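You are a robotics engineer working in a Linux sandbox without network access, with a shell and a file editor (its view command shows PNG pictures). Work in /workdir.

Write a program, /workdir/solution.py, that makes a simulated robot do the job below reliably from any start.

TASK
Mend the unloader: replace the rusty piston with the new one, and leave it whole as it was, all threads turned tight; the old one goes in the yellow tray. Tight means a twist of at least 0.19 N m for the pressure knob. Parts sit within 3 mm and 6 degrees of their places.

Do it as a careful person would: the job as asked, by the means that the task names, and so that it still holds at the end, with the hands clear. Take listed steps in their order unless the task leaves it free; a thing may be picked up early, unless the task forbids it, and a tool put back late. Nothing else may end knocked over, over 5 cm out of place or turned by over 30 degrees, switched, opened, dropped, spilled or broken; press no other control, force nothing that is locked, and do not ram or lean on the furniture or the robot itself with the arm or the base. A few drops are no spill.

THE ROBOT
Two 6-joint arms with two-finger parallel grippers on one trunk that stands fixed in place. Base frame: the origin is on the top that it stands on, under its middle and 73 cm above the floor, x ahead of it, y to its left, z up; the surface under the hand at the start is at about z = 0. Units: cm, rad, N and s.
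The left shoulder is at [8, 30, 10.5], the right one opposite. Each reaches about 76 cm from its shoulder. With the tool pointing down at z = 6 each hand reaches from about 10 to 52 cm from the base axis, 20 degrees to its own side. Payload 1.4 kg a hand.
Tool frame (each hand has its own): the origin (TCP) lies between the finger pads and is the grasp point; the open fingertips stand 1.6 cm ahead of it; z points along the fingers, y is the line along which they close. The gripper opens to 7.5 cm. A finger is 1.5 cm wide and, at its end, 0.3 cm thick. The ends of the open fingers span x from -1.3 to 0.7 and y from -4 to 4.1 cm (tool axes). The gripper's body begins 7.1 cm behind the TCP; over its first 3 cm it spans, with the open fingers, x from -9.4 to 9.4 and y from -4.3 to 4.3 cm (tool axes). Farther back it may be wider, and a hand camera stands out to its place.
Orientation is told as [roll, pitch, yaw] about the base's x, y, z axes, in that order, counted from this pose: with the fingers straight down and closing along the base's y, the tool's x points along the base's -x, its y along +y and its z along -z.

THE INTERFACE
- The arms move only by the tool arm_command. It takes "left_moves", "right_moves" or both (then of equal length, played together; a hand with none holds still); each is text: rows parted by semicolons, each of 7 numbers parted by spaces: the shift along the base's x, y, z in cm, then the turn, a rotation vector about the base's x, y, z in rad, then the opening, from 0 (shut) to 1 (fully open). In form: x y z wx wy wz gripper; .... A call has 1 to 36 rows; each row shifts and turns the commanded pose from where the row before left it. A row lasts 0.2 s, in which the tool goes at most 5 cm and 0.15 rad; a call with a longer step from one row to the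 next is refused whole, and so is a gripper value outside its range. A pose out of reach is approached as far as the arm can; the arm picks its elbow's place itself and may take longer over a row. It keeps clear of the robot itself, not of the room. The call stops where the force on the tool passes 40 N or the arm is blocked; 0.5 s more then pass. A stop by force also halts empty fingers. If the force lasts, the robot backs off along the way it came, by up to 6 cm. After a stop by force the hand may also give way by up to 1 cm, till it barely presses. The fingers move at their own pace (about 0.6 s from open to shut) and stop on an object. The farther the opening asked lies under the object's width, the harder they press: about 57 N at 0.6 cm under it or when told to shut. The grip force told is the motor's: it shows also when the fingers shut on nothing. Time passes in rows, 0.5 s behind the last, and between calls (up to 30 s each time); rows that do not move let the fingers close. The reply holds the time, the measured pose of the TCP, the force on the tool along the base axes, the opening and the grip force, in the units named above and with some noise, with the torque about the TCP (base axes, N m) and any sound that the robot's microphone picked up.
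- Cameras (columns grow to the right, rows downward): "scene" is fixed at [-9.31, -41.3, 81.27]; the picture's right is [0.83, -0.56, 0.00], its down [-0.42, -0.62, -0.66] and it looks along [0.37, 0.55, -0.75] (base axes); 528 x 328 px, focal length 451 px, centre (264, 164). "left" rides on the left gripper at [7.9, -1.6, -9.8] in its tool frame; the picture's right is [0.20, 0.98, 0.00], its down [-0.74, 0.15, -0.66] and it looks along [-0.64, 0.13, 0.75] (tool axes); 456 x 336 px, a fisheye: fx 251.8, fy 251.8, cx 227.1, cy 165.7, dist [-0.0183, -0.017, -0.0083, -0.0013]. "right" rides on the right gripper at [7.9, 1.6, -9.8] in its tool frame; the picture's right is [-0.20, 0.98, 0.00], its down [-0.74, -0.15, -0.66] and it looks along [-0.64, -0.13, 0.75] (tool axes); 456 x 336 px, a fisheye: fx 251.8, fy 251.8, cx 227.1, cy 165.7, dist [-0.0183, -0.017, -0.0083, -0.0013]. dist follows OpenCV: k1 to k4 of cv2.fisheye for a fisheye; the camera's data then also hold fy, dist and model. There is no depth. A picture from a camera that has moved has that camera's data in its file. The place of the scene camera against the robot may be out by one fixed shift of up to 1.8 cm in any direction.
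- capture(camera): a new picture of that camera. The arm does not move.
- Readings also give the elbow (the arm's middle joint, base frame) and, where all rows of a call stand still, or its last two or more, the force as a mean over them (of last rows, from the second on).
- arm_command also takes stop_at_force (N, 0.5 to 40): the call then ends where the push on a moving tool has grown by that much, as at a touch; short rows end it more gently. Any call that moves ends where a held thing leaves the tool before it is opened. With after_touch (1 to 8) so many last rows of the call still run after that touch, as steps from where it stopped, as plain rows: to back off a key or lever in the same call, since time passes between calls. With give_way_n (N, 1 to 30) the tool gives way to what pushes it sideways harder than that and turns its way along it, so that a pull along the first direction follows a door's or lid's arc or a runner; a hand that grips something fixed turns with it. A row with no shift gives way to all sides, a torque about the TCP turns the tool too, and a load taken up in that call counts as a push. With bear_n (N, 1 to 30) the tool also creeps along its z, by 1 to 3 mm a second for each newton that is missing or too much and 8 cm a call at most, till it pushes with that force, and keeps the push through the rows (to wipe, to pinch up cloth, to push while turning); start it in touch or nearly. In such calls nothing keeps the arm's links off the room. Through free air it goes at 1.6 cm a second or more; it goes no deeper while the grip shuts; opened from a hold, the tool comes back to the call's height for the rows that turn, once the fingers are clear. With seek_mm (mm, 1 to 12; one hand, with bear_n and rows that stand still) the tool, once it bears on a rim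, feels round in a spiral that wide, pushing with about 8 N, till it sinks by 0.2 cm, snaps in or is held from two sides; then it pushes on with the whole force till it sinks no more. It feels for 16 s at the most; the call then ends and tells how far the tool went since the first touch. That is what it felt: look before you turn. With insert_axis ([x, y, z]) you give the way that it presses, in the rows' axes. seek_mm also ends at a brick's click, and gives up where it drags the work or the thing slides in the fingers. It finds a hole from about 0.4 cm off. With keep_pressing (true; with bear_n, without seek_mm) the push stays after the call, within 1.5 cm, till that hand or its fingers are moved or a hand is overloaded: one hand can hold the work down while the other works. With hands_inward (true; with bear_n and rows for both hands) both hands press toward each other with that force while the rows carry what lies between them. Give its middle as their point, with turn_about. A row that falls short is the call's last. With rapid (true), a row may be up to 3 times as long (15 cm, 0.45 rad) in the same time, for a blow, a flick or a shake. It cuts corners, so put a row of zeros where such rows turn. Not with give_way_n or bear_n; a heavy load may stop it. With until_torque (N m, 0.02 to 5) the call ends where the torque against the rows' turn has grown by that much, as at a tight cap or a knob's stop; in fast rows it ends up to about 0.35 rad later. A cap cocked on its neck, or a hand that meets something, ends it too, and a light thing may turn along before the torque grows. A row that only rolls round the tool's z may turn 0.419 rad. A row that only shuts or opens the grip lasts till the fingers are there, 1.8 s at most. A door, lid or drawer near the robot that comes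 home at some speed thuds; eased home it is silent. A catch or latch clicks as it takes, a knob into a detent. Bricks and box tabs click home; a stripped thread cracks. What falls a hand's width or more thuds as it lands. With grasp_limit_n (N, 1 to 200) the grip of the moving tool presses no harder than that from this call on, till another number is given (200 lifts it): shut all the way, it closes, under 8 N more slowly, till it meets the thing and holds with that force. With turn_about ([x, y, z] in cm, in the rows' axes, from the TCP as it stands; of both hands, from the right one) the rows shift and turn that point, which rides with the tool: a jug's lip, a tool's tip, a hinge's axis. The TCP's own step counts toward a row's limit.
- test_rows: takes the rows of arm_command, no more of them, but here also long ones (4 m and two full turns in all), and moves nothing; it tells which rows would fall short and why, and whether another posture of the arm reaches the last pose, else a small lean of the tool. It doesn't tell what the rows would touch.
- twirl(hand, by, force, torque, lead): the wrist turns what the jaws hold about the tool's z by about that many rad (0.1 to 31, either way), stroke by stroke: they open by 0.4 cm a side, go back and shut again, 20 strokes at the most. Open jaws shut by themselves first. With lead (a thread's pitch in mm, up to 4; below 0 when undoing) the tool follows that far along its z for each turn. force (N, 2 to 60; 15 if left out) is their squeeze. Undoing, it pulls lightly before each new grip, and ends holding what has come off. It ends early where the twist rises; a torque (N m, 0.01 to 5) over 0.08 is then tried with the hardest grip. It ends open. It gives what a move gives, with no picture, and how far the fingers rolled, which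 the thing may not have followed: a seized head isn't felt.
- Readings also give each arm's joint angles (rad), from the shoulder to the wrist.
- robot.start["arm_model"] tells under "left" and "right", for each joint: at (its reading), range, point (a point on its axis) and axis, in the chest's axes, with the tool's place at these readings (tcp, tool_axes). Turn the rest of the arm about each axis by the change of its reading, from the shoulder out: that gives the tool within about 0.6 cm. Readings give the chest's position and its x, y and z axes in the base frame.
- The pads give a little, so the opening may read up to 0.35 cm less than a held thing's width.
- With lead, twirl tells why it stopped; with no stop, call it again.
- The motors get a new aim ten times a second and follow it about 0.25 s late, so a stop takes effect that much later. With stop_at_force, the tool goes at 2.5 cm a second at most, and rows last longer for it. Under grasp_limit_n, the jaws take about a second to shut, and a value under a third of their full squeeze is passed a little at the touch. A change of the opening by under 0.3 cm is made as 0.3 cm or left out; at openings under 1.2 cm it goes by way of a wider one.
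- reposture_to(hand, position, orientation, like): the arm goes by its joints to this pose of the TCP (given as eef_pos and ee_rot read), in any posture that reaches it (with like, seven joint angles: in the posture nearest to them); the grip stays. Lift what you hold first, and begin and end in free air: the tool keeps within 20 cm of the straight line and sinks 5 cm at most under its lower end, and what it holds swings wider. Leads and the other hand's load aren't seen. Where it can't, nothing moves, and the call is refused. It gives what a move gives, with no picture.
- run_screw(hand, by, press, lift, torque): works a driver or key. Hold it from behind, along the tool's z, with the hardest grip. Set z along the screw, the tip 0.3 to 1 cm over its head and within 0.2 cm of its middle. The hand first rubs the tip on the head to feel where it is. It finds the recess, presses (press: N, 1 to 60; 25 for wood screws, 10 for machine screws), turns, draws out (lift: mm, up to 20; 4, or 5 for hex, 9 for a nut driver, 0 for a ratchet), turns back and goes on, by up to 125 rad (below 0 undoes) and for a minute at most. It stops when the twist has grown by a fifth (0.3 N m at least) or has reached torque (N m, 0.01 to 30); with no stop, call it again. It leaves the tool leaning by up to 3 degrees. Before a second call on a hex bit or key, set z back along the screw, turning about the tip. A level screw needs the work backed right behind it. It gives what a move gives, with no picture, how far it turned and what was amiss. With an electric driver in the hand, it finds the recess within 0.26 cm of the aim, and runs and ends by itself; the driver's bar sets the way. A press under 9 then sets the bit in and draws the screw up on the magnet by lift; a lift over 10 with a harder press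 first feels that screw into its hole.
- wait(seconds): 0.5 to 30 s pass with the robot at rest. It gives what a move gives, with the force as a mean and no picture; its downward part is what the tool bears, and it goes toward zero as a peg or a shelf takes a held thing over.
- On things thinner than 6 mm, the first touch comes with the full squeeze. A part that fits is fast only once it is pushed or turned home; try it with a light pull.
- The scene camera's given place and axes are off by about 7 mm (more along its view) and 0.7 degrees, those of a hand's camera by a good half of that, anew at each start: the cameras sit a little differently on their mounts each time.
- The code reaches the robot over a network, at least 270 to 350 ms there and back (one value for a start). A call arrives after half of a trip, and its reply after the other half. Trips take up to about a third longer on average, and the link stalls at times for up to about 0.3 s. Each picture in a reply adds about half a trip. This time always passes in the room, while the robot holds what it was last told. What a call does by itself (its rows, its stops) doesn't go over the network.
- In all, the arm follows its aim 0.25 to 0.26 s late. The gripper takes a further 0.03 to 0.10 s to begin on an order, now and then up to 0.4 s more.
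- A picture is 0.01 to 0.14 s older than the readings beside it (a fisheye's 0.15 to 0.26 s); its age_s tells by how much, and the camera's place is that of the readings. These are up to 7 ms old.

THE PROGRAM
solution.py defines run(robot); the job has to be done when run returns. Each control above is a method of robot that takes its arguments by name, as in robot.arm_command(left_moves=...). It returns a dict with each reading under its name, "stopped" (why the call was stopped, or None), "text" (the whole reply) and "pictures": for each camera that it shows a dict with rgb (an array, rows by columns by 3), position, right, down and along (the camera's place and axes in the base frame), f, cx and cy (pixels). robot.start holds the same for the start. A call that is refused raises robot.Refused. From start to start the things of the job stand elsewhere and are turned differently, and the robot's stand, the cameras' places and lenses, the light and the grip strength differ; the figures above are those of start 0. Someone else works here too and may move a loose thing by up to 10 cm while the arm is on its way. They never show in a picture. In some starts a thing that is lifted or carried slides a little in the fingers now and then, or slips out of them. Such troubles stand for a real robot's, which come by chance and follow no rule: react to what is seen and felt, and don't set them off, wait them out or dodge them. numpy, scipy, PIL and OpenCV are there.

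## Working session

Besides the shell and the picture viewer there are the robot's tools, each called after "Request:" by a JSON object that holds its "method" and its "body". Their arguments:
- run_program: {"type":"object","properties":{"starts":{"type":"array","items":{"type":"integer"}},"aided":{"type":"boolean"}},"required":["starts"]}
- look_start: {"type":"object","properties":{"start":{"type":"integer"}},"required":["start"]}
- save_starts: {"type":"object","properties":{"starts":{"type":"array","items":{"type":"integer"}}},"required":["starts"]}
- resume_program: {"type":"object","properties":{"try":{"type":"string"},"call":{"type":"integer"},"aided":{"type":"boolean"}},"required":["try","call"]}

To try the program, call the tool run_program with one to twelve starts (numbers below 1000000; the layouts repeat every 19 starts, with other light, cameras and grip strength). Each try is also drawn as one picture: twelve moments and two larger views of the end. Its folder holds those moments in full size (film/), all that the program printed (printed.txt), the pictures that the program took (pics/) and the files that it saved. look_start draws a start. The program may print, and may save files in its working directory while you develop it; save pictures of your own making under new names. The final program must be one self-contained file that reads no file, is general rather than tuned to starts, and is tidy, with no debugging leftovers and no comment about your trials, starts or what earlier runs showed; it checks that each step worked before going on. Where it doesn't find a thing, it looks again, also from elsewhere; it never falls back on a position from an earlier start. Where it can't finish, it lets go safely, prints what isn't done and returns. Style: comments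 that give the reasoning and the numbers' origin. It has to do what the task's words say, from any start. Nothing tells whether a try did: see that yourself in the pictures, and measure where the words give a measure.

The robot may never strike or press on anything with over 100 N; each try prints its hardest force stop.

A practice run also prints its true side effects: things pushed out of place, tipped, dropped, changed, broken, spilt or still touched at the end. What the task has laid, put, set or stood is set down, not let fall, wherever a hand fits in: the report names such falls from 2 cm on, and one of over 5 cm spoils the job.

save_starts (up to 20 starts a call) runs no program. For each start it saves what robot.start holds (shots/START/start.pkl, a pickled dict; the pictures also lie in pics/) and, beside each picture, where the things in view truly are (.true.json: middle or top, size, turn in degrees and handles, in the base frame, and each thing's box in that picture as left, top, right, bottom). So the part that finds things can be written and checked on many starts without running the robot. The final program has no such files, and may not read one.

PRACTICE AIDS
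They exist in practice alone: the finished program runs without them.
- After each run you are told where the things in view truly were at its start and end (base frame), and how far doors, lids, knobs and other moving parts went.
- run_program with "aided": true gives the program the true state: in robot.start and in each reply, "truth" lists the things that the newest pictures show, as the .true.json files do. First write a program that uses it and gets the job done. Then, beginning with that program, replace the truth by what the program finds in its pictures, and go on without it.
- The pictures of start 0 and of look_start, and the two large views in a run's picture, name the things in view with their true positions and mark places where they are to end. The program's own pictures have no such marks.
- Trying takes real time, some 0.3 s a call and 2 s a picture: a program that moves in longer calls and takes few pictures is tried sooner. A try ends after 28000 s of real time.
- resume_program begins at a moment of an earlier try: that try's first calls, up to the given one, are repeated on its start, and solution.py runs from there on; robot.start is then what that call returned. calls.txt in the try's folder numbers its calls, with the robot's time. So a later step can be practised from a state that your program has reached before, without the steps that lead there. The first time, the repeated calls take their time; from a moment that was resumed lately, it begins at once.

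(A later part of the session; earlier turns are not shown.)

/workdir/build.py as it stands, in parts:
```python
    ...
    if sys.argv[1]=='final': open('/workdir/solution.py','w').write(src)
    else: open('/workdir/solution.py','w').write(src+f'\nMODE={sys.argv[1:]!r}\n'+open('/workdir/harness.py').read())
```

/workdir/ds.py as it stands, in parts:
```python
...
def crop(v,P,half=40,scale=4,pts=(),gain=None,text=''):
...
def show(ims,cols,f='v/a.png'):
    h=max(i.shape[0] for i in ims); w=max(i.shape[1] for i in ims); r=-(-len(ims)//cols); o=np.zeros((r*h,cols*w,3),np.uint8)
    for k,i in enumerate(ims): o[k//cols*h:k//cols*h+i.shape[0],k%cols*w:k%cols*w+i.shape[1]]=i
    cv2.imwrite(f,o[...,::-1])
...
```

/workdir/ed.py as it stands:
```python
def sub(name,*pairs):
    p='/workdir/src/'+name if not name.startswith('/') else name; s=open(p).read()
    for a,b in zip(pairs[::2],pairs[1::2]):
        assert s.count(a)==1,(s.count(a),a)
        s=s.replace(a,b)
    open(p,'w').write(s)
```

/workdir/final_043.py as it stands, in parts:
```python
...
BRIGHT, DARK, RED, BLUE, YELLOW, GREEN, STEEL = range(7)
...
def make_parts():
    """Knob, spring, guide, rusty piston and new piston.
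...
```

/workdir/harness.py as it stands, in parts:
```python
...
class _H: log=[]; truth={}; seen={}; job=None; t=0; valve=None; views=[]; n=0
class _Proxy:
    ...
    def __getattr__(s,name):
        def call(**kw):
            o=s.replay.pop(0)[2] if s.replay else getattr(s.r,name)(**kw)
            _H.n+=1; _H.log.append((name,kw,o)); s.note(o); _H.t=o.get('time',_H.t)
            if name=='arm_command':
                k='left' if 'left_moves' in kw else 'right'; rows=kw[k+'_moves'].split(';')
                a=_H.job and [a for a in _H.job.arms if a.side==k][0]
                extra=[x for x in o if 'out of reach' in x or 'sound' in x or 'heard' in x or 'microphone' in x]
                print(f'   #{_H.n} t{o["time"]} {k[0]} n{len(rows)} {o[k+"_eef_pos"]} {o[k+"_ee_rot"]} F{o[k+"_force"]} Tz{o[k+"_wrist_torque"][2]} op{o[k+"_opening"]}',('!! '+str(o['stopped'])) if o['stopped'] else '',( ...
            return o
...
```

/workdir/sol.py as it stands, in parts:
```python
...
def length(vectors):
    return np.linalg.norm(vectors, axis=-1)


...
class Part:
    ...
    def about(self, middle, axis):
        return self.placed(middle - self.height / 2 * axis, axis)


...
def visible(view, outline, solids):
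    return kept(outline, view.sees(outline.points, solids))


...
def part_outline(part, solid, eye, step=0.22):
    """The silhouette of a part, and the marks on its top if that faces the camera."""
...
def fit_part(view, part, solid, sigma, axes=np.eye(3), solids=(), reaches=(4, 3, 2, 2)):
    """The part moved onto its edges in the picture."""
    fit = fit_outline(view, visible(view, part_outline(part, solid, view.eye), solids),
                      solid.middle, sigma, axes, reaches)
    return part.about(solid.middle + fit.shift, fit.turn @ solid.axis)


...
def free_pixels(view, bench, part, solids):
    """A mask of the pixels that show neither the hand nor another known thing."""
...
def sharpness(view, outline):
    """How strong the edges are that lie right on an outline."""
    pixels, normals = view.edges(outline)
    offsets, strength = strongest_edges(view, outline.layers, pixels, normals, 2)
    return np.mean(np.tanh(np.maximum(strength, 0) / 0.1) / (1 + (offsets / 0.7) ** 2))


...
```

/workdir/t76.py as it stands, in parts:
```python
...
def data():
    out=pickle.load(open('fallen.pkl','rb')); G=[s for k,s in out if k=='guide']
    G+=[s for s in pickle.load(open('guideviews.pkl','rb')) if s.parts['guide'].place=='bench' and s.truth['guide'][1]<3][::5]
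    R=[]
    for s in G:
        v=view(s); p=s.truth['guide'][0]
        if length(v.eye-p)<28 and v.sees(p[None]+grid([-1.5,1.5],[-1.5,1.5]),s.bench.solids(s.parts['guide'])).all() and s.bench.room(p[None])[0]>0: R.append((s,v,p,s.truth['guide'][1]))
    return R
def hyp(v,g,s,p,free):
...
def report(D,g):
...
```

```bash
cd /workdir && sed -n 10,85p src/55_plan.py; cat pv.py st.py t76.py
```

```text
Grasp = namedtuple("Grasp", "arm yaw pitch opening")


def raised(arm, pose, height):
    """The pose moved up or down till the lowest point of hand and load is at a height."""
    return lifted(pose, height - arm.skin(pose)[:, 2].min())


def route(bench, arm, goal):
    """Up, across and down to the goal, as low as is clear of everything; or None."""
    here, opening = arm.pose(), max(arm.opening, arm.grip)
    lowest = max(raised(arm, pose, TRANSIT).point[2] for pose in (here, goal))
    for margin, slide in ((1.2, arm.slide), (0.3, arm.slide), (0.3, 0.0)):
        for height in np.arange(max(lowest, min(here.point[2], goal.point[2])), 24.0, 1.0):
            up, over = (lifted(pose, max(height - pose.point[2], 0.0)) for pose in (here, goal))
            probes = arm.path(up, over, step=1.0)
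            if probes is None:
                break
            if all(arm.skin(pose, opening)[:, 2].min() > TRANSIT - 0.5
                   and bench.clearance(arm.skin(pose, opening, slide)) > margin for pose in probes[1:] or probes):
                legs = [arm.path(here, up, step=1.5), arm.path(up, over), arm.path(over, goal, step=1.5)]
                # A row of standstill at each corner keeps the lagging arm from cutting it.
                return None if None in legs else [pose for leg in legs for pose in leg + leg[-1:]]
    return None


def merit(bench, arm, pose, part, opening, rise=1.0):
    """How good a pose is for taking or leaving a part; None if the hand does not reach it,
    does not fit there or cannot rise from it."""
    above = arm.leaned(lifted(pose, rise), 0.25) if arm.slack(pose) > 0.03 else None
    if above is None:
        return None
    position, axes = arm.tool_at(pose)
    # The camera's line of sight to the fingers must be free as well.
    sight = np.linspace(0.45, 1.0, 8)[:, None] * arm.mount[0]
    in_valve = apart(pose.point, bench.valve.foot) < 1.0
    points = [hand_points(opening), sight] + ([] if in_valve or arm.load is None else [arm.load.skin()])
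    gap = bench.clearance(position + np.vstack(points) @ axes.T, without=part)
    if in_valve:
        gap = min(gap, 0.2)  # the fingertips come that near its neck at any spin
    elif gap < 0.4:
        return None
    return (min(gap, 2.0) - 12 * length(above.tilt - pose.tilt) - length(pose.tilt)
            - 0.15 * abs(pose.spin - arm.pose().spin) - 0.1 * abs(pose.spin))


def ranked(bench, arm, poses, part, openings, rise=1.0):
    """The numbers of the poses that have a merit, the best first. One opening may stand for all."""
    merits = {n: merit(bench, arm, pose, part, opening, rise)
              for n, (pose, opening) in enumerate(zip(poses, np.broadcast_to(openings, len(poses)))) if pose}
    return sorted((n for n in merits if merits[n] is not None), key=lambda n: -merits[n])


def best_pose(bench, arm, poses, part, openings, rise=1.0):
    """The number of the best pose that will do and that the robot permits, or None."""
    return next((n for n in ranked(bench, arm, poses, part, openings, rise) if arm.permits(poses[n])), None)


def grasp_pose(grasp, part, solid):
    """The empty hand's pose round a part on the bench; None if the fingers cannot get low enough."""
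    closing = heading(grasp.yaw + np.pi / 2)
    point, tilt = solid.foot + part.hold * UP, -grasp.pitch * closing
    if solid.tilt > 0.1 or grasp.pitch:
        pinch, floor = solid.foot + part.pinch * solid.axis, solid.middle[2] - solid.extent(-UP)
        point = pinch - (pinch - solid.middle) @ closing * closing + 0.6 * turn(tilt) @ UP
        point[2] = max(point[2], floor + least_height(grasp.pitch))
        if point[2] - finger_depth(grasp.pitch) > pinch[2] - 0.35:
            return None
    return Pose(point, wrapped(grasp.yaw - grasp.arm.bearing(point)), tilt)


def best_grasp(bench, arm, part, solid, pitches, skews, most_tilt):
    """An arm's best grasp at one of the pitches, or None.

    The fingers close across a lying part, or askew to that. The hand must be able to
    set the part down again with less than the most tilt.
"""pv.py run:n ... -> montage of logged views"""
from ds import *
import sys,functools
@functools.cache
def LL(r): return {s.n:s for s in load(glob.glob(f'runs/*{r}')[-1] if '/' not in r else r)}
if __name__=='__main__':
    ims=[]
    for a in sys.argv[1:]:
        r,n=a.split(':'); s=LL(r)[int(n)]; im=np.ascontiguousarray(s.pic['rgb'][:,20:436]).astype(np.uint8); cv2.putText(im,a,(2,12),0,.45,(0,255,0),1); ims.append(im)
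    show(ims,3)
"""state(run,n): the program's state at a logged view"""
from pv import *
import pickle,re
class R_: pass
def state(run,n):
    s=LL(run)[n]; D=pickle.load(open(s.run+'/log.pkl','rb')); r=R_(); r.start=D['log'][0][2]
    arms=[Arm(r,'left'),Arm(r,'right')]; arms[0].other,arms[1].other=arms[1],arms[0]
    last=[o for nm,kw,o in D['log'][:n+1] if nm=='arm_command'][-1]
    for a in arms:
        l=[l for l in open(s.run+'/out.txt') if l.startswith('  CAL '+a.side)][-1]
        dq,sh,mo=(np.array(x.split(),float) for x in re.findall(r'\[([^\]]*)\]',l)); a.offsets=np.radians(dq); a.shift=sh
        a.take_readings(last); a.aim=a.read; a.grip=a.opening; a.mount=(a.told_mount[0]+mo,a.told_mount[1])
        vs=[v for v in D['views'] if v['side']==a.side and v['n']<=n and v['n']>55]
        if vs:
            o=[o for nm,kw,o in D['log'][:vs[-1]['n']+1] if nm=='arm_command'][-1]; b=copy(a); b.take_readings(o)
            if abs(dq[0])>0 and length(b.tool()[0]-vs[-1]['tool'][0])>.3: a.offsets[0]=0
            b.offsets=a.offsets; a.shift=a.shift+vs[-1]['tool'][0]-b.tool()[0]
    return s,arms
Arm.permits=lambda s,p: True
# guide: score by attitude hypothesis, for true attitudes
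from ds import *
import pickle,sys,sol
def data():
    out=pickle.load(open('fallen.pkl','rb')); G=[s for k,s in out if k=='guide']
    G+=[s for s in pickle.load(open('guideviews.pkl','rb')) if s.parts['guide'].place=='bench' and s.truth['guide'][1]<3][::5]
    R=[]
    for s in G:
        v=view(s); p=s.truth['guide'][0]
        if length(v.eye-p)<28 and v.sees(p[None]+grid([-1.5,1.5],[-1.5,1.5]),s.bench.solids(s.parts['guide'])).all() and s.bench.room(p[None])[0]>0: R.append((s,v,p,s.truth['guide'][1]))
    return R
def hyp(v,g,s,p,free):
    r=[]
    for tilt in (0,*g.tilts):
        yaws=np.arange(28)*np.pi/14 if tilt%np.pi else [0.]
        found=sorted(matches(v,g,s.bench,at(p,0),1.0,[(tilt,y) for y in yaws],free),key=lambda m:-m[0]); best=(0,0,None)
        for _,so in found[:3]:
            so=fit_part(v,g,so,[0.3,0.3,0.15,1e-3,1e-3,.15 if tilt%np.pi else 1e-3],reaches=(3,2,2)); o=sol.part_outline(g,so,v.eye)
            c=(contrast_in_place(v,o,free),sharpness(v,visible(v,o,())),so)
            if c[0]>best[0]: best=c
        r.append(best)
    return r
def report(D,g):
    rows=[]
    for s,v,p,t in D:
        if not hasattr(s,'free'): s.free=free_pixels(v,s.bench,s.parts['guide'],())
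        r=hyp(v,g,s,p,s.free); k=np.argmin([abs(t-x) for x in (0,53,90,180)]); rows.append((k,length(v.eye-p),[x[0] for x in r],[x[1] for x in r]))
    for k in range(4):
        C=np.array([r[2] for r in rows if r[0]==k]); S=np.array([r[3] for r in rows if r[0]==k])
        o=np.delete(np.arange(4),k)
        print(k,len(C),'true contrast',np.percentile(C[:,k],[0,10,50]),'| wrong/right contrast',np.percentile(C[:,o].max(1)/(C[:,k]+1e-6),[50,90,100]),'sharp',np.percentile(S[:,o].max(1)/(S[:,k]+1e-6),[50,90,100]),'prod',np.percentile((S*C)[:,o].max(1)/((S*C)[:,k]+1e-6),[50,90,100]),'sharp true',np.percentile(S[:,k],[0,10,50]))
    return rows
if __name__=='__main__':
    D=data(); g=make_parts()[2]; report(D,g)
    ims=[]
    for s,v,p,t in D:
        if (s.run[5:],s.n) in(('045_start209',241),('045_start209',291),('045_start209',325),('032_start29',262),('045_start211',522),('032_start25',385)):
            r=hyp(v,g,s,p,s.free); k=np.argmin([abs(t-x) for x in (0,53,90,180)]); so=r[k][2]
            h=int(252*2.1/length(v.eye-p)); ims.append(crop(v,p,h,400//(2*h),pts=[part_outline(g,so,v.eye,.08).points],gain=110/np.median(v.rgb)))
    show(ims,3)
```

```bash
cd /workdir && for s in 207 208 209 210 211 212 213 214; do echo == $s; grep -E "^(The|Stopped|Done|Planning|  DROP|END|cpu|CRASH)" runs/045_start$s/out.txt | cut -c1-160 | awk '!seen[$0]++ || 1' | head -24; done
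```

```text
== 207
  DROP moving new piston valve 10 of 13
The new piston was dropped on purpose.
  DROP moving guide valve 10 of 15
The guide was dropped on purpose.
Stopped: no hand can get at the guide. Not done: guide to the valve, spring to the valve, knob to the valve.
END
cpu 249 t 793.1 calls 378
== 208
  DROP moving knob bench 15 of 16
The knob was dropped on purpose.
  DROP moving rusty piston tray 0 of 17
The rusty piston was dropped on purpose.
  DROP moving new piston valve 13 of 14
The new piston was dropped on purpose.
The knob holds 0.75 N m after 3.99 turns.
Done: the new piston is in the valve and the rusty one in the tray.
END
cpu 64 t 743.6 calls 474
== 209
  DROP moving spring bench 17 of 18
The spring was dropped on purpose.
  DROP moving guide valve 6 of 16
The guide was dropped on purpose.
The guide is not where it was.
Planning anew: the right hand has no clear way to [ 21. -33.  16.].
Planning anew: the right hand has no clear way to [ 21. -33.  16.].
Planning anew: the right hand has no clear way to [ 21. -33.  16.].
Planning anew: the right hand has no clear way to [ 21. -33.  16.].
Planning anew: the right hand has no clear way to [ 21. -33.  16.].
Planning anew: the right hand has no clear way to [ 21. -33.  16.].
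Planning anew: the right hand has no clear way to [ 21. -33.  16.].
Planning anew: the right hand has no clear way to [ 21. -33.  16.].
Planning anew: the right hand has no clear way to [ 21. -33.  16.].
Planning anew: the right hand has no clear way to [ 21. -33.  16.].
Planning anew: the right hand has no clear way to [ 21. -33.  16.].
Planning anew: the right hand has no clear way to [ 21. -33.  16.].
Planning anew: the right hand has no clear way to [ 21. -33.  16.].
Planning anew: the right hand has no clear way to [ 21. -33.  16.].
Planning anew: the right hand has no clear way to [ 21. -33.  16.].
Planning anew: the right hand has no clear way to [ 21. -33.  16.].
Planning anew: the right hand has no clear way to [ 21. -33.  16.].
Stopped: the guide does not get to the valve. Not done: guide to the valve, spring to the valve, knob to the valve.
END
== 210
  DROP moving knob bench 8 of 16
The knob was dropped on purpose.
  DROP moving guide valve 16 of 17
The guide was dropped on purpose.
The guide is not between the fingers.
The guide is not between the fingers.
The guide is not between the fingers.
The guide is not between the fingers.
The guide is not between the fingers.
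The guide is not between the fingers.
The guide is not between the fingers.
The guide is not between the fingers.
The guide is not between the fingers.
The guide is not between the fingers.
The guide is not between the fingers.
The guide is not between the fingers.
The guide is not between the fingers.
The guide is not between the fingers.
The guide is not between the fingers.
The guide is not between the fingers.
The guide is not between the fingers.
The guide is not between the fingers.
The guide is not between the fingers.
Stopped: the guide does not get to the valve. Not done: guide to the valve, spring to the valve, knob to the valve.
== 211
  DROP moving knob bench 3 of 29
The knob was dropped on purpose.
The knob has slipped out of the fingers.
The spring is not between the fingers.
The spring is not between the fingers.
The spring is not between the fingers.
  DROP moving guide bench 4 of 13
The guide was dropped on purpose.
  DROP moving new piston valve 3 of 18
The new piston was dropped on purpose.
Stopped: there is no free spot for the guide. Not done: guide to the valve, spring to the valve, knob to the valve.
END
cpu 581 t 1543.2 calls 641
== 212
  DROP moving rusty piston tray 3 of 14
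The rusty piston was dropped on purpose.
The rusty piston is not where it was.
The rusty piston is not where it was.
Stopped: the new piston does not get to the valve. Not done: new piston to the valve, guide to the valve, spring to the valve, knob to the valve.
END
cpu 209 t 3997.4 calls 2847
== 213
  DROP moving guide bench 8 of 13
The guide was dropped on purpose.
  DROP moving new piston valve 10 of 18
The new piston was dropped on purpose.
Planning anew: the left hand has no clear way to [18.1  2.8  7. ].
  DROP moving knob valve 16 of 23
The knob was dropped on purpose.
The knob holds 0.58 N m after 4.02 turns.
Done: the new piston is in the valve and the rusty one in the tray.
END
cpu 177 t 966.9 calls 512
== 214
  DROP moving knob bench 10 of 27
The knob was dropped on purpose.
  DROP moving spring bench 8 of 16
The spring was dropped on purpose.
Stopped: no hand can get at the new piston. Not done: new piston to the valve, guide to the valve, spring to the valve, knob to the valve.
END
cpu 142 t 578.7 calls 319
```

```bash
cd /workdir && grep -vE "^   #" runs/045_start210/out.txt | awk '/DROP moving guide/{f=1} f' | cut -c1-150 | head -70
```

```text
  DROP moving guide valve 16 of 17
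The guide was dropped on purpose.
> recover guide #217 t348.0
  VALVEFIX [-0.09 -0.05  0.02]
  INVALVE guide #220 0.21 [-0.08 -0.08  4.2 ]
> locate guide #220 t351.2
  FOUND guide #223 r28.0 0.50 None
  FOUND guide #226 r28.0 0.50 None
  FOUND guide #229 r28.0 0.50 None
  FOUND guide #232 r28.0 0.50 None
  FOUND guide #235 r28.0 0.50 None
  FOUND guide #238 r28.0 0.50 None
  FOUND guide #241 r28.0 0.50 None
  FOUND guide #244 r28.0 0.50 None
  FOUND guide #247 r28.0 0.50 None
  FOUND guide #250 r28.0 0.50 None
  FOUND guide #253 r28.0 0.50 None
> rest left #254 t575.6
  FOUND guide #257 r28.0 0.50 None
  FOUND guide #260 r28.0 0.50 None
  FOUND guide #263 r28.0 0.50 None
  FOUND guide #266 r28.0 0.50 None
> rest right #267 t670.8
  FOUND guide #270 r28.0 0.50 None
  FOUND guide #274 r28.0 0.50 None
> take_from_valve guide #274 t716.1
  VALVEFIX [ 0.05  0.01 -0.05]
  VALVEFIX [0.09 0.04 0.05]
The guide is not between the fingers.
> recover guide #283 t741.2
  VALVEFIX [-0.02  0.02 -0.03]
  INVALVE guide #287 0.24 [-0.08 -0.08  4.2 ]
> locate guide #287 t745.6
  FOUND guide #290 r28.0 0.50 None
  FOUND guide #293 r28.0 0.50 None
  FOUND guide #296 r28.0 0.50 None
  FOUND guide #299 r28.0 0.50 None
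  FOUND guide #302 r28.0 0.50 None
  FOUND guide #305 r28.0 0.50 None
  FOUND guide #308 r28.0 0.50 None
  FOUND guide #311 r28.0 0.50 None
  FOUND guide #314 r28.0 0.50 None
  FOUND guide #317 r28.0 0.50 None
  FOUND guide #320 r28.0 0.50 None
> rest left #321 t954.5
  FOUND guide #324 r28.0 0.50 None
  FOUND guide #327 r28.0 0.50 None
  FOUND guide #330 r28.0 0.50 None
  FOUND guide #333 r28.0 0.50 None
> rest right #334 t1050.6
  FOUND guide #337 r28.0 0.50 None
> take_from_valve guide #339 t1070.8
  VALVEFIX [-0.02  0.1  -0.16]
  VALVEFIX [-0.11 -0.09 -0.04]
The guide is not between the fingers.
> recover guide #356 t1113.2
  VALVEFIX [ 0.08 -0.03  0.05]
  INVALVE guide #360 0.21 [-0.08 -0.08  4.2 ]
> locate guide #360 t1117.7
  FOUND guide #363 r28.0 0.50 None
  FOUND guide #366 r28.0 0.50 None
  FOUND guide #369 r28.0 0.50 None
  FOUND guide #372 r28.0 0.50 None
  FOUND guide #375 r28.0 0.50 None
  FOUND guide #378 r28.0 0.50 None
  FOUND guide #381 r28.0 0.50 None
  FOUND guide #384 r28.0 0.50 None
  FOUND guide #387 r28.0 0.50 None
  FOUND guide #390 r28.0 0.50 None
  FOUND guide #393 r28.0 0.50 None
```

```bash
cd /workdir && grep -vE "^   #" runs/045_start211/out.txt | awk '/DROP moving guide/{f=1} f' | grep -vE "FOUND .* 0.50 None|VALVEFIX" | cut -c1-150 | head -120
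```

```text
  DROP moving guide bench 4 of 13
The guide was dropped on purpose.
> recover guide #372 t1097.3
> locate guide #373 t1098.7
  FOUND guide #376 r28.0 0.86 (array([26.04,  6.42,  0.87]), 0)
  PART guide #376 [ 0.   -0.08  0.15] tilt 180 believed 0 same at [26.04  6.42  0.87]
> bring rusty piston tray #376 t1103.9
> take_from_valve rusty piston #376 t1103.9
  HELD rusty piston #386 true-believed (tool axes) [-0.03  0.01 -0.02] tilt 0 believed 0.3
> scrap left rusty piston #386 t1134.8
  HELD rusty piston #389 true-believed (tool axes) [ 0.23 -0.07  0.36] tilt 1 believed 1.5
  FOUND rusty piston #397 r2.0 0.93 (array([24.46, -6.06,  2.66]), 0)
  PART rusty piston #397 [-0.12  0.3  -0.11] tilt 0 believed 0 same at [24.46 -6.06  2.66]
> bring new piston valve #397 t1149.9
  GRASP new piston left spin 0.00 pitch 0.0 op 4.4
> take_from_bench new piston #398 t1149.9
  FOUND new piston #400 r2.0 0.39 (array([19.4 , 20.33,  2.  ]), 0)
  PART new piston #400 [0.04 0.11 0.15] tilt 0 believed 0 same at [19.4  20.33  2.  ]
  FOUND new piston #402 r2.0 0.35 (array([19.32, 20.28,  2.11]), 0)
  FOUND new piston #402 r12.0 0.35 (array([19.32, 20.28,  2.11]), 0)
  PART new piston #402 [0.13 0.16 0.04] tilt 0 believed 0 same at [19.32 20.28  2.11]
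  FOUND new piston #405 r2.0 0.43 (array([19.27, 20.26,  2.13]), 0)
  PART new piston #405 [0.17 0.18 0.02] tilt 0 believed 0 same at [19.27 20.26  2.13]
  HELD new piston #408 true-believed (tool axes) [-0.07  0.29  0.02] tilt 0 believed 0.6
> insert left new piston #408 t1170.8
  DROP moving new piston valve 3 of 18
The new piston was dropped on purpose.
> recover new piston #411 t1175.0
> locate new piston #412 t1176.2
  FOUND new piston #415 r28.0 0.68 (array([17.15, 21.61,  0.67]), 95)
  PART new piston #415 [0.13 0.1  0.13] tilt 96 believed 95 same at [17.15 21.61  0.67]
  GRASP new piston left spin 0.82 pitch 0.0 op 6.9
> take_from_bench new piston #416 t1181.6
  FOUND new piston #418 r3.5 0.54 (array([16.98, 21.55,  0.57]), 95)
  PART new piston #418 [0.29 0.15 0.24] tilt 96 believed 95 same at [16.98 21.55  0.57]
  FOUND new piston #420 r3.5 0.49 (array([17.  , 21.64,  0.5 ]), 95)
  PART new piston #420 [0.29 0.07 0.3 ] tilt 96 believed 95 CHANGED at [17.   21.64  0.5 ]
  GRASP new piston left spin 0.87 pitch 0.0 op 6.9
> take_from_bench new piston #421 t1198.2
  FOUND new piston #423 r3.5 0.56 (array([16.91, 21.61,  0.63]), 95)
  PART new piston #423 [0.38 0.11 0.17] tilt 96 believed 95 same at [16.91 21.61  0.63]
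  FOUND new piston #425 r3.5 0.53 (array([17.01, 21.69,  0.57]), 95)
  PART new piston #425 [0.28 0.03 0.23] tilt 96 believed 95 same at [17.01 21.69  0.57]
  FOUND new piston #428 r3.5 0.55 (array([17.12, 21.67,  0.44]), 95)
  PART new piston #428 [0.16 0.05 0.36] tilt 96 believed 95 same at [17.12 21.67  0.44]
  HELD new piston #435 true-believed (tool axes) [-1.22  0.1  -0.33] tilt 95 believed 97.4
  SLID new piston #435 [-0.01  0.01 -0.7 ]
> insert left new piston #435 t1220.1
> park left new piston #435 t1220.1
  SPOT new piston (array([16.34, 10.17,  0.  ]), np.float64(0.75)) pitch 0.00
  HELD new piston #443 true-believed (tool axes) [-0.91  0.28  0.5 ] tilt 95 believed 97.4
  FOUND new piston #451 r3.5 0.67 (array([17.36,  9.94,  0.65]), 95)
  PART new piston #451 [0.13 0.18 0.15] tilt 96 believed 95 same at [17.36  9.94  0.65]
  GRASP new piston left spin 0.59 pitch 0.7 op 4.4
> take_from_bench new piston #452 t1237.5
  FOUND new piston #454 r3.5 0.60 (array([17.39,  9.88,  0.61]), 95)
  PART new piston #454 [0.1  0.24 0.19] tilt 96 believed 95 same at [17.39  9.88  0.61]
  HELD new piston #462 true-believed (tool axes) [-0.11  0.38 -0.09] tilt 95 believed 94.5
  SLID new piston #462 [-0.31  0.02 -0.15]
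> insert left new piston #462 t1254.4
> park left new piston #462 t1254.4
  SPOT new piston (array([19.34,  9.98,  0.  ]), np.float64(1.8)) pitch -0.75
  HELD new piston #470 true-believed (tool axes) [-0.27 -0.11 -0.26] tilt 13 believed 12.3
  SLID new piston #470 [-0.37  0.04  0.54]
  FOUND guide #470 r6.0 1.00 (array([25.54,  6.2 ,  0.78]), 0)
  FOUND new piston #482 r2.0 0.45 (array([19.5 , 10.11,  1.82]), 0)
  PART new piston #482 [0.64 0.24 0.33] tilt 0 believed 0 same at [19.5  10.11  1.82]
  GRASP new piston left spin 1.65 pitch 0.0 op 4.4
> take_from_bench new piston #483 t1278.0
  FOUND new piston #485 r2.0 0.45 (array([20.15, 10.06,  2.02]), 0)
  PART new piston #485 [-0.01  0.28  0.13] tilt 0 believed 0 same at [20.15 10.06  2.02]
  FOUND guide #485 r6.0 0.89 (array([25.92,  6.05,  0.72]), 0)
  FOUND new piston #487 r2.0 0.47 (array([20.19, 10.11,  1.97]), 0)
  PART new piston #487 [-0.04  0.24  0.18] tilt 0 believed 0 same at [20.19 10.11  1.97]
  FOUND guide #487 r6.0 0.84 (array([25.92,  6.1 ,  0.74]), 0)
  FOUND new piston #490 r2.0 0.54 (array([20.12, 10.1 ,  2.09]), 0)
  PART new piston #490 [0.02 0.24 0.06] tilt 0 believed 0 same at [20.12 10.1   2.09]
  HELD new piston #494 true-believed (tool axes) [-0.09  0.17 -0.02] tilt 0 believed 0.4
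> insert left new piston #494 t1294.1
  HELD new piston #497 true-believed (tool axes) [ 0.02  0.09 -0.23] tilt 0 believed 0.2
  HELD new piston #499 true-believed (tool axes) [ 0.02  0.02 -0.05] tilt 0 believed 0.1
  HELD new piston #502 true-believed (tool axes) [ 0.04  0.02 -0.03] tilt 0 believed 0.2
> lower_in left new piston #502 t1304.3
> wiggle left #512 t1315.3
  INVALVE new piston #517 0.64 [ 0.   -0.08  3.  ]
> bring guide valve #517 t1322.1
  GRASP guide left spin -0.60 pitch 0.0 op 5.6
> take_from_bench guide #518 t1322.1
  FOUND guide #520 r2.0 0.91 (array([26.13,  6.33,  0.85]), 0)
  PART guide #520 [-0.08  0.01  0.18] tilt 180 believed 0 same at [26.13  6.33  0.85]
  FOUND guide #522 r2.0 0.69 (array([26.1 ,  6.53,  1.18]), 0)
  FOUND guide #522 r12.0 0.69 (array([26.1 ,  6.53,  1.18]), 0)
  PART guide #522 [-0.05 -0.19 -0.16] tilt 180 believed 0 same at [26.1   6.53  1.18]
  PART guide #525 [-0.05 -0.19 -0.16] tilt 180 believed 0 same at [26.1   6.53  1.18]
  HELD guide #528 true-believed (tool axes) [-0.15 -0.04  0.23] tilt 180 believed 0.4
> insert left guide new piston #528 t1351.9
  HELD guide #531 true-believed (tool axes) [-0.42 -0.14  0.09] tilt 180 believed 0.2
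  HELD guide #533 true-believed (tool axes) [-0.23  0.1   0.13] tilt 180 believed 0.2
  INVALVE new piston #533 0.69 [0.   0.09 3.6 ]
  HELD guide #537 true-believed (tool axes) [-0.28  0.02  0.15] tilt 180 believed 0.1
  INVALVE new piston #537 0.72 [-0.08  0.08  3.  ]
> lower_in left guide #537 t1362.4
> wiggle left #540 t1366.2
> wiggle left #541 t1369.2
> wiggle left #542 t1372.3
  HELD guide #545 true-believed (tool axes) [-0.38  0.09  0.19] tilt 180 believed 0.5
  INVALVE new piston #545 0.80 [0.   0.12 3.4 ]
  HELD guide #547 true-believed (tool axes) [-0.36  0.1   0.19] tilt 179 believed 0.3
  INVALVE new piston #547 0.76 [0.   0.08 3.2 ]
> lower_in left guide #547 t1378.2
> wiggle left #550 t1382.0
> wiggle left #551 t1385.1
> wiggle left #552 t1388.1
  HELD guide #555 true-believed (tool axes) [-0.46  0.05  0.24] tilt 179 believed 0.4
> park left guide #555 t1392.2
  SPOT guide (array([22.34,  5.57,  0.  ]), np.float64(-0.6)) pitch -0.03
  HELD guide #563 true-believed (tool axes) [-0.29 -0.04  0.58] tilt 179 believed 0.1
  FOUND guide #570 r2.0 0.91 (array([22.3 ,  5.06,  1.05]), 0)
  PART guide #570 [-0.06  0.08 -0.03] tilt 180 believed 0 same at [22.3   5.06  1.05]
  GRASP guide left spin -0.60 pitch 0.0 op 5.6
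```

```bash
cd /workdir
python - <<'E'
from ed import sub
import re
s=open('harness.py').read()
s=s.replace("""            _H.n+=1; _H.log.append""","""            if _H.t>2000 or _tm.process_time()>900: raise RuntimeError('CAP')
            _H.n+=1; _H.log.append""")
open('harness.py','w').write(s)
E
cat ds.py; cat > t77.py <<'E'
from t76 import *
from dataclasses import replace
from multiprocessing import Pool
D=data(); g=make_parts()[2]
def mk(a,b,c,r0=.95,r1=.85,lit=.09,bore=.61):
    return replace(g,sections=((r0,0,a),(1.475,a,b),(r1,b,c)),marks=((bore,0.,DARK),(1.475,b-lit,BRIGHT),(bore,c,DARK)))
V={'now':g,'2.1':mk(.8,1.7,2.1),'2.1nolit':replace(mk(.8,1.7,2.1),marks=((.61,0.,DARK),(.61,2.1,DARK))),'2.05':mk(.8,1.65,2.05)}
def f(k):
    import io,contextlib
    o=io.StringIO()
    with contextlib.redirect_stdout(o): report(D,V[k])
    return k+'\n'+o.getvalue()
if __name__=='__main__':
    with Pool(2) as p:
        for r in p.map(f,V): print(r)
E
OMP_NUM_THREADS=1 python t77.py
```

```text
"""dataset of logged views"""
import pickle,glob,numpy as np,cv2
import sol
from sol import *
np.set_printoptions(suppress=True,precision=2,linewidth=200)
NAMES={'knob':'pressure knob','spring':'blue spring','guide':'piston guide','rusty piston':'rusty piston','new piston':'new piston'}
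class S: pass
def steps(run):
    out=[]
    for l in open(run+'/out.txt'):
        if l.startswith('> '):
            w=l.split(); out.append((int(w[-2][1:]),' '.join(w[1:-2])))
    return out
def load(run):
    D=pickle.load(open(run+'/log.pkl','rb')); st=steps(run); out=[]
    lastb=[v['bench'] for v in D['views'] if v['bench']][-1]
    for v in D['views']:
        name,kw,o=D['log'][v['n']]; s=S(); s.run=run; s.n=v['n']; s.side=v['side']; s.raw=v
        s.step=[x for n,x in st if n<v['n'] and x.split()[0] in('take','take_from_valve','take_from_bench','park','scrap','insert','survey','set_down','recover')][-1]
        s.pic=o['pictures'][v['side'] or 'scene']; s.tool=v['tool']; s.load=v['load'] and Solid(*v['load'])
        s.parts={p.name:p for p in make_parts()}
        for n,pl,so in v['parts']: s.parts[n].place=pl; s.parts[n].solid=so and s.parts[n].placed(*so)
        b=v['bench'] or lastb; s.bench=Bench(Valve(*b['valve']),list(s.parts.values())); s.bench.tray=b['tray'] and Tray(*b['tray']); s.bench.leaflet=Edge(*b['leaflet'])
        s.truth={}
        if o.get('truth') is not None:
            off=s.bench.valve.foot-D['valve']
            for t in o['truth']:
                for k,n in NAMES.items():
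                    if t['name']==n: s.truth[k]=(np.array(t['centre'])+off,t['tilt'],t)
        out.append(s)
    return out
def view(s):
    v=View(s.pic,s.raw['mount'],s.raw['opening'])
    if s.side: v.eye,v.axes=s.raw['eye'].copy(),s.raw['axes'].copy()
    return s.bench.colour(v)
def held(s): p,a=s.tool; return Solid(s.load.sections,p+a@s.load.foot,a@s.load.axis)
def crop(v,P,half=40,scale=4,pts=(),gain=None,text=''):
    u=np.round(v.project(np.array(P,float))).astype(int); M=np.float32([[scale,0,-(u[0]-half)*scale+(scale-1)/2],[0,scale,-(u[1]-half)*scale+(scale-1)/2]])
    im=v.rgb if gain is None else v.rgb*gain
    im=np.ascontiguousarray(np.clip(cv2.warpAffine(im,M,(2*half*scale,)*2,flags=cv2.INTER_CUBIC),0,255).astype(np.uint8))
    for col,Q in zip([(0,255,0),(255,0,255),(0,255,255)],pts):
        for q in v.project(Q):
            x,y=(M@[q[0],q[1],1]).round().astype(int)
            if 0<=x<im.shape[1] and 0<=y<im.shape[0]: im[y,x]=col; im[y,min(x+1,im.shape[1]-1)]=col
    if text: cv2.putText(im,text,(2,12),0,.4,(255,255,0),1)
    return im
def show(ims,cols,f='v/a.png'):
    h=max(i.shape[0] for i in ims); w=max(i.shape[1] for i in ims); r=-(-len(ims)//cols); o=np.zeros((r*h,cols*w,3),np.uint8)
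    for k,i in enumerate(ims): o[k//cols*h:k//cols*h+i.shape[0],k%cols*w:k%cols*w+i.shape[1]]=i
    cv2.imwrite(f,o[...,::-1])
def runs(*pats): return sorted([r for p in pats for r in glob.glob(f'runs/{p}_start*')],key=lambda r:(r.split('_')[0],int(r.split('start')[1])))
now
0 52 true contrast [0.62 0.92 0.98] | wrong/right contrast [0.95 1.   1.04] sharp [0.74 0.85 0.92] prod [0.64 0.8  0.94] sharp true [0.49 0.72 0.8 ]
1 36 true contrast [0.57 0.62 0.85] | wrong/right contrast [0.89 1.05 1.17] sharp [0.82 0.98 1.74] prod [0.73 0.91 2.05] sharp true [0.27 0.45 0.66]
2 7 true contrast [0.43 0.46 0.6 ] | wrong/right contrast [0.89 1.02 1.03] sharp [0.97 1.25 1.27] prod [0.86 1.29 1.31] sharp true [0.31 0.32 0.42]
3 45 true contrast [0.57 0.69 0.87] | wrong/right contrast [0.94 1.02 1.05] sharp [0.93 1.09 1.2 ] prod [0.9  1.06 1.13] sharp true [0.41 0.47 0.59]

2.1
0 52 true contrast [0.63 0.92 0.97] | wrong/right contrast [0.88 0.97 1.  ] sharp [0.72 0.82 0.89] prod [0.61 0.7  0.88] sharp true [0.49 0.71 0.79]
1 36 true contrast [0.52 0.61 0.86] | wrong/right contrast [0.87 1.05 1.15] sharp [0.84 1.05 1.45] prod [0.74 1.   1.67] sharp true [0.28 0.42 0.64]
2 7 true contrast [0.34 0.43 0.59] | wrong/right contrast [0.79 1.11 1.2 ] sharp [0.87 1.14 1.19] prod [0.82 1.09 1.32] sharp true [0.29 0.31 0.44]
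3 45 true contrast [0.55 0.67 0.86] | wrong/right contrast [0.99 1.05 1.09] sharp [0.98 1.13 1.24] prod [0.95 1.11 1.2 ] sharp true [0.38 0.44 0.6 ]

2.1nolit
0 52 true contrast [0.7  0.89 0.97] | wrong/right contrast [0.88 0.96 1.02] sharp [0.74 0.82 0.87] prod [0.63 0.76 0.87] sharp true [0.54 0.69 0.78]
1 36 true contrast [0.55 0.72 0.95] | wrong/right contrast [0.78 0.86 0.94] sharp [0.75 0.8  1.16] prod [0.55 0.67 0.87] sharp true [0.42 0.46 0.69]
2 7 true contrast [0.55 0.59 0.67] | wrong/right contrast [0.66 0.79 0.9 ] sharp [0.67 0.76 0.78] prod [0.45 0.53 0.56] sharp true [0.48 0.48 0.5 ]
3 45 true contrast [0.47 0.62 0.88] | wrong/right contrast [1.01 1.12 1.16] sharp [0.81 0.97 1.04] prod [0.82 0.97 1.05] sharp true [0.33 0.4  0.66]

2.05
0 52 true contrast [0.61 0.92 0.98] | wrong/right contrast [0.89 0.96 1.02] sharp [0.72 0.82 0.89] prod [0.6  0.74 0.88] sharp true [0.49 0.71 0.8 ]
1 36 true contrast [0.58 0.62 0.86] | wrong/right contrast [0.87 1.03 1.15] sharp [0.82 1.   1.5 ] prod [0.72 0.95 1.72] sharp true [0.31 0.45 0.66]
2 7 true contrast [0.43 0.47 0.61] | wrong/right contrast [0.81 1.03 1.07] sharp [0.98 1.21 1.51] prod [0.82 1.19 1.52] sharp true [0.29 0.31 0.44]
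3 45 true contrast [0.56 0.68 0.86] | wrong/right contrast [0.97 1.04 1.07] sharp [1.   1.14 1.28] prod [0.95 1.12 1.21] sharp true [0.4  0.47 0.59]
```

```bash
cd /workdir && cat > t78.py <<'E'
from t76 import *
from dataclasses import replace
D=data(); g=make_parts()[2]
g=replace(g,sections=((.95,0,.8),(1.475,.8,1.7),(.85,1.7,2.1)),marks=((.61,0.,DARK),(.61,2.1,DARK)))
ims=[]
for T in (180,0):
  L=sorted([d for d in D if abs(d[3]-T)<5],key=lambda d:length(d[1].eye-d[2]))
  for s,v,p,t in L[:24:8]:
    free=free_pixels(v,s.bench,s.parts['guide'],()); r=hyp(v,g,s,p,free); so=r[3 if T else 0][2]
    h=int(252*1.9/length(v.eye-p)); k=110/np.median(v.rgb)
    print(s.run,s.n,length(v.eye-p).round(1),[round(x[0],2) for x in r],[round(x[1],2) for x in r],so.middle-p)
    ims+=[crop(v,p,h,330//(2*h),gain=k),crop(v,p,h,330//(2*h),pts=[part_outline(g,so,v.eye,.08).points],gain=k)]
show(ims,4)
E
python t78.py
```

```text
runs/032_start29 262 13.0 [np.float32(0.61), np.float32(0.46), np.float32(0.57), np.float32(0.79)] [np.float64(0.47), np.float64(0.28), np.float64(0.39), np.float64(0.49)] [-0.13 -0.17 -0.11]
runs/045_start211 522 15.4 [np.float32(0.72), np.float32(0.5), np.float32(0.47), np.float32(0.73)] [np.float64(0.45), np.float64(0.36), np.float64(0.34), np.float64(0.44)] [0.08 0.05 0.06]
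runs/032_start29 257 18.5 [np.float32(1.0), np.float32(0.82), np.float32(0.65), np.float32(0.88)] [np.float64(0.57), np.float64(0.48), np.float64(0.44), np.float64(0.68)] [-0.08 -0.08  0.08]
runs/035_start29 271 13.0 [np.float32(0.97), np.float32(0.72), np.float32(0.67), np.float32(0.66)] [np.float64(0.78), np.float64(0.45), np.float64(0.43), np.float64(0.48)] [-0.   -0.02 -0.06]
runs/036_start59 208 14.3 [np.float32(0.99), np.float32(0.72), np.float32(0.76), np.float32(0.77)] [np.float64(0.79), np.float64(0.35), np.float64(0.5), np.float64(0.56)] [-0.12  0.14 -0.42]
runs/042_start169 211 15.1 [np.float32(1.0), np.float32(0.81), np.float32(0.73), np.float32(0.74)] [np.float64(0.84), np.float64(0.41), np.float64(0.44), np.float64(0.63)] [-0.04 -0.11 -0.34]
```

View /workdir/v/a.png

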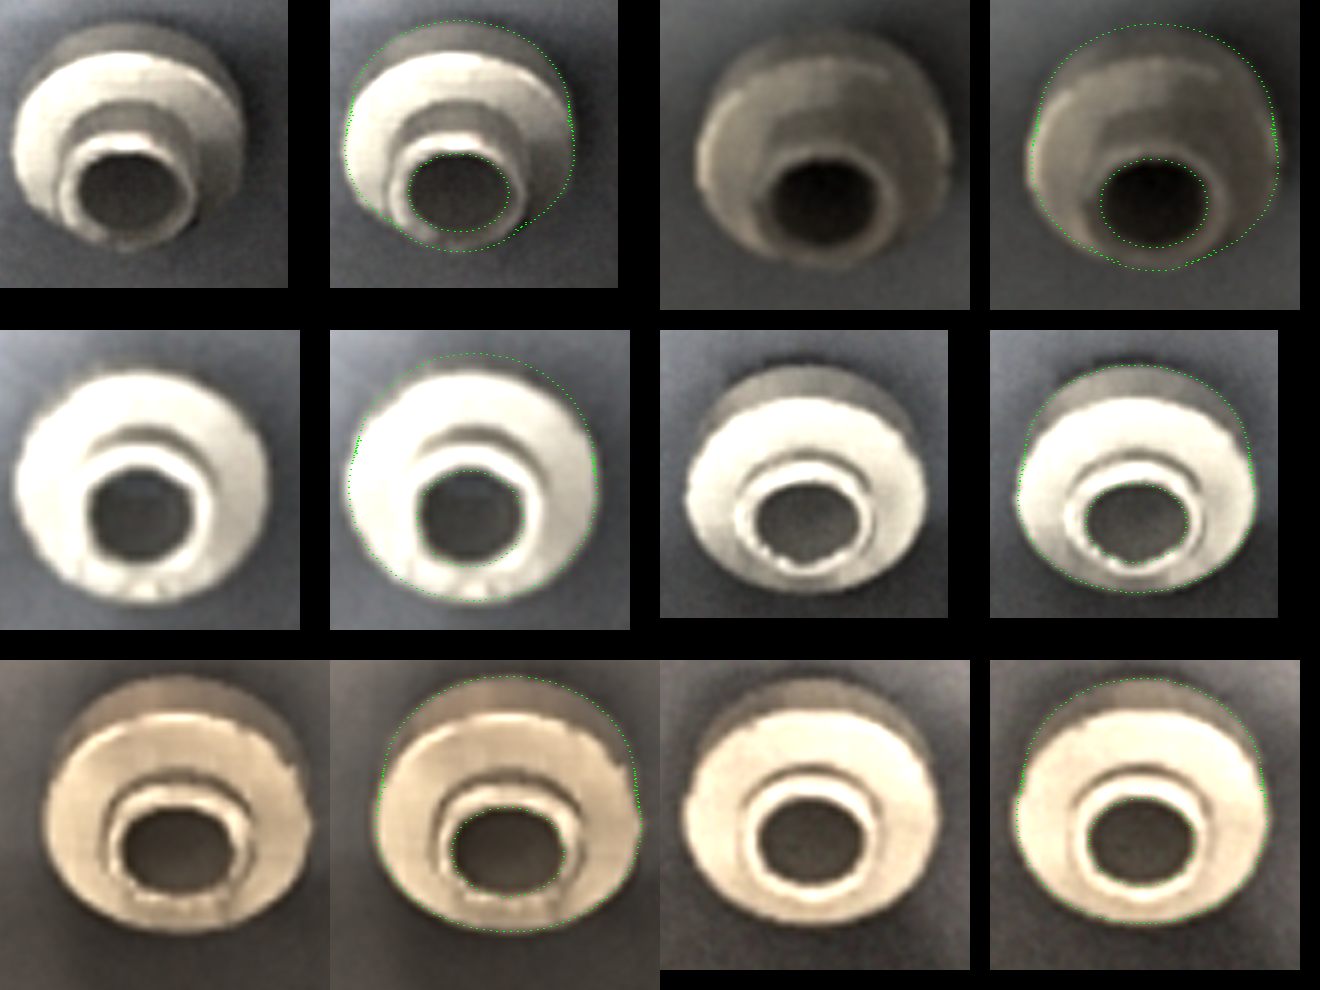

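```bash
cd /workdir && cat > t79.py <<'E'
from t76 import *
from dataclasses import replace
D=data(); g0=make_parts()[2]
def mk(q):
    r0,r1,a,b,c,R,bore=q
    return replace(g0,sections=((r0,0,a),(R,a,b),(r1,b,c)),marks=((bore,0.,DARK),(bore,c,DARK)))
q=np.array([.82,.82,.8,1.7,2.1,1.475,.61]); g=mk(q); F=[]
for s,v,p,t in D:
    if length(v.eye-p)>21: continue
    k=np.argmin([abs(t-x) for x in (0,53,90,180)])
    if sum(f[0]==k for f in F)>=14: continue
    r=hyp(v,g,s,p,free_pixels(v,s.bench,s.parts['guide'],()))[k]
    if r[2] is not None: F.append((k,v,r[2]))
print([sum(f[0]==k for f in F) for k in range(4)])
def ev(q):
    g=mk(q); R=[[],[],[],[]]
    for k,v,so in F:
        so=g.about(so.middle,so.axis); so=fit_part(v,g,so,[.3,.3,.15,1e-3,1e-3,.15 if k in(1,2) else 1e-3],reaches=(3,2,2))
        R[k].append(sharpness(v,visible(v,part_outline(g,so,v.eye),())))
    return np.array([np.mean(r) for r in R])
best=ev(q); print(q,best)
for step in (.06,.03):
  for it in range(2):
    for i in range(7):
        for sg in (1,-1):
            while True:
                t=q.copy(); t[i]+=sg*step; e=ev(t)
                if e.mean()>best.mean()+.001: q,best=t,e
                else: break
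    print(q,best)
E
OMP_NUM_THREADS=1 python t79.py
```

```text
[np.int64(14), np.int64(14), np.int64(1), np.int64(14)]
[0.82 0.82 0.8  1.7  2.1  1.48 0.61] [0.74 0.69 0.51 0.66]
[0.88 0.82 0.8  1.64 2.04 1.48 0.61] [0.74 0.7  0.53 0.69]
[0.88 0.82 0.8  1.64 2.04 1.48 0.61] [0.74 0.7  0.53 0.69]
[0.88 0.82 0.8  1.61 2.01 1.48 0.61] [0.74 0.71 0.54 0.7 ]
[0.88 0.82 0.77 1.61 2.01 1.48 0.61] [0.74 0.71 0.53 0.71]
```

```bash
cd /workdir && cat > t77.py <<'E'
from t76 import *
import t76
from dataclasses import replace
from multiprocessing import Pool
D=data(); g=make_parts()[2]
base=replace(g,sections=((.88,0,.77),(1.475,.77,1.61),(.82,1.61,2.01)),marks=((.61,0.,DARK),(.61,2.01,DARK)))
po=sol.part_outline
def patched(k):
    def f(part,solid,eye,step=.22):
        m=base.marks
        if k in'BC' and solid.tilt<.5: m=m+((1.475,1.52,BRIGHT),)
        if k=='C' and solid.tilt>2.6:
            flip=replace(base,sections=((.82,0,.4),(1.475,.4,1.24),(.88,1.24,2.01)),marks=m+((1.475,1.15,BRIGHT),))
            return po(flip,flip.about(solid.middle,-solid.axis),eye,step)
        return po(replace(base,marks=m),solid,eye,step)
    return f
def f(k):
    import io,contextlib
    sol.part_outline=patched(k)
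    o=io.StringIO()
    with contextlib.redirect_stdout(o): report(D,base)
    return k+'\n'+o.getvalue()
if __name__=='__main__':
    with Pool(2) as p:
        for r in p.map(f,'ABC',1): print(r)
E
OMP_NUM_THREADS=1 python t77.py
```

```text
A
0 52 true contrast [0.67 0.9  0.97] | wrong/right contrast [0.9  0.99 1.01] sharp [0.76 0.82 0.88] prod [0.67 0.77 0.88] sharp true [0.55 0.71 0.77]
1 36 true contrast [0.56 0.74 0.94] | wrong/right contrast [0.78 0.88 0.97] sharp [0.73 0.85 0.91] prod [0.55 0.76 0.86] sharp true [0.42 0.55 0.71]
2 7 true contrast [0.54 0.62 0.69] | wrong/right contrast [0.67 0.78 0.81] sharp [0.59 0.68 0.69] prod [0.44 0.48 0.51] sharp true [0.53 0.55 0.63]
3 45 true contrast [0.49 0.63 0.89] | wrong/right contrast [0.97 1.08 1.15] sharp [0.81 0.9  0.93] prod [0.79 0.9  1.  ] sharp true [0.38 0.47 0.69]

B
0 52 true contrast [0.61 0.92 0.98] | wrong/right contrast [0.9  0.98 1.02] sharp [0.74 0.83 0.9 ] prod [0.65 0.77 0.91] sharp true [0.49 0.71 0.8 ]
1 36 true contrast [0.56 0.74 0.94] | wrong/right contrast [0.8  0.87 0.97] sharp [0.74 0.84 0.91] prod [0.55 0.74 0.86] sharp true [0.42 0.55 0.71]
2 7 true contrast [0.54 0.62 0.69] | wrong/right contrast [0.67 0.78 0.81] sharp [0.64 0.68 0.69] prod [0.44 0.48 0.51] sharp true [0.53 0.55 0.63]
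3 45 true contrast [0.49 0.63 0.89] | wrong/right contrast [0.95 1.02 1.13] sharp [0.89 0.96 1.  ] prod [0.87 0.95 1.01] sharp true [0.38 0.47 0.69]

C
0 52 true contrast [0.61 0.92 0.98] | wrong/right contrast [0.93 0.99 1.  ] sharp [0.83 0.86 0.92] prod [0.77 0.84 0.92] sharp true [0.49 0.71 0.8 ]
1 36 true contrast [0.56 0.74 0.94] | wrong/right contrast [0.79 0.89 0.97] sharp [0.7  0.83 0.91] prod [0.55 0.72 0.86] sharp true [0.42 0.55 0.71]
2 7 true contrast [0.54 0.62 0.69] | wrong/right contrast [0.67 0.78 0.81] sharp [0.64 0.68 0.69] prod [0.44 0.48 0.51] sharp true [0.53 0.55 0.63]
3 45 true contrast [0.47 0.64 0.91] | wrong/right contrast [0.94 1.   1.01] sharp [0.87 0.94 0.99] prod [0.84 0.91 0.95] sharp true [0.35 0.46 0.69]
```

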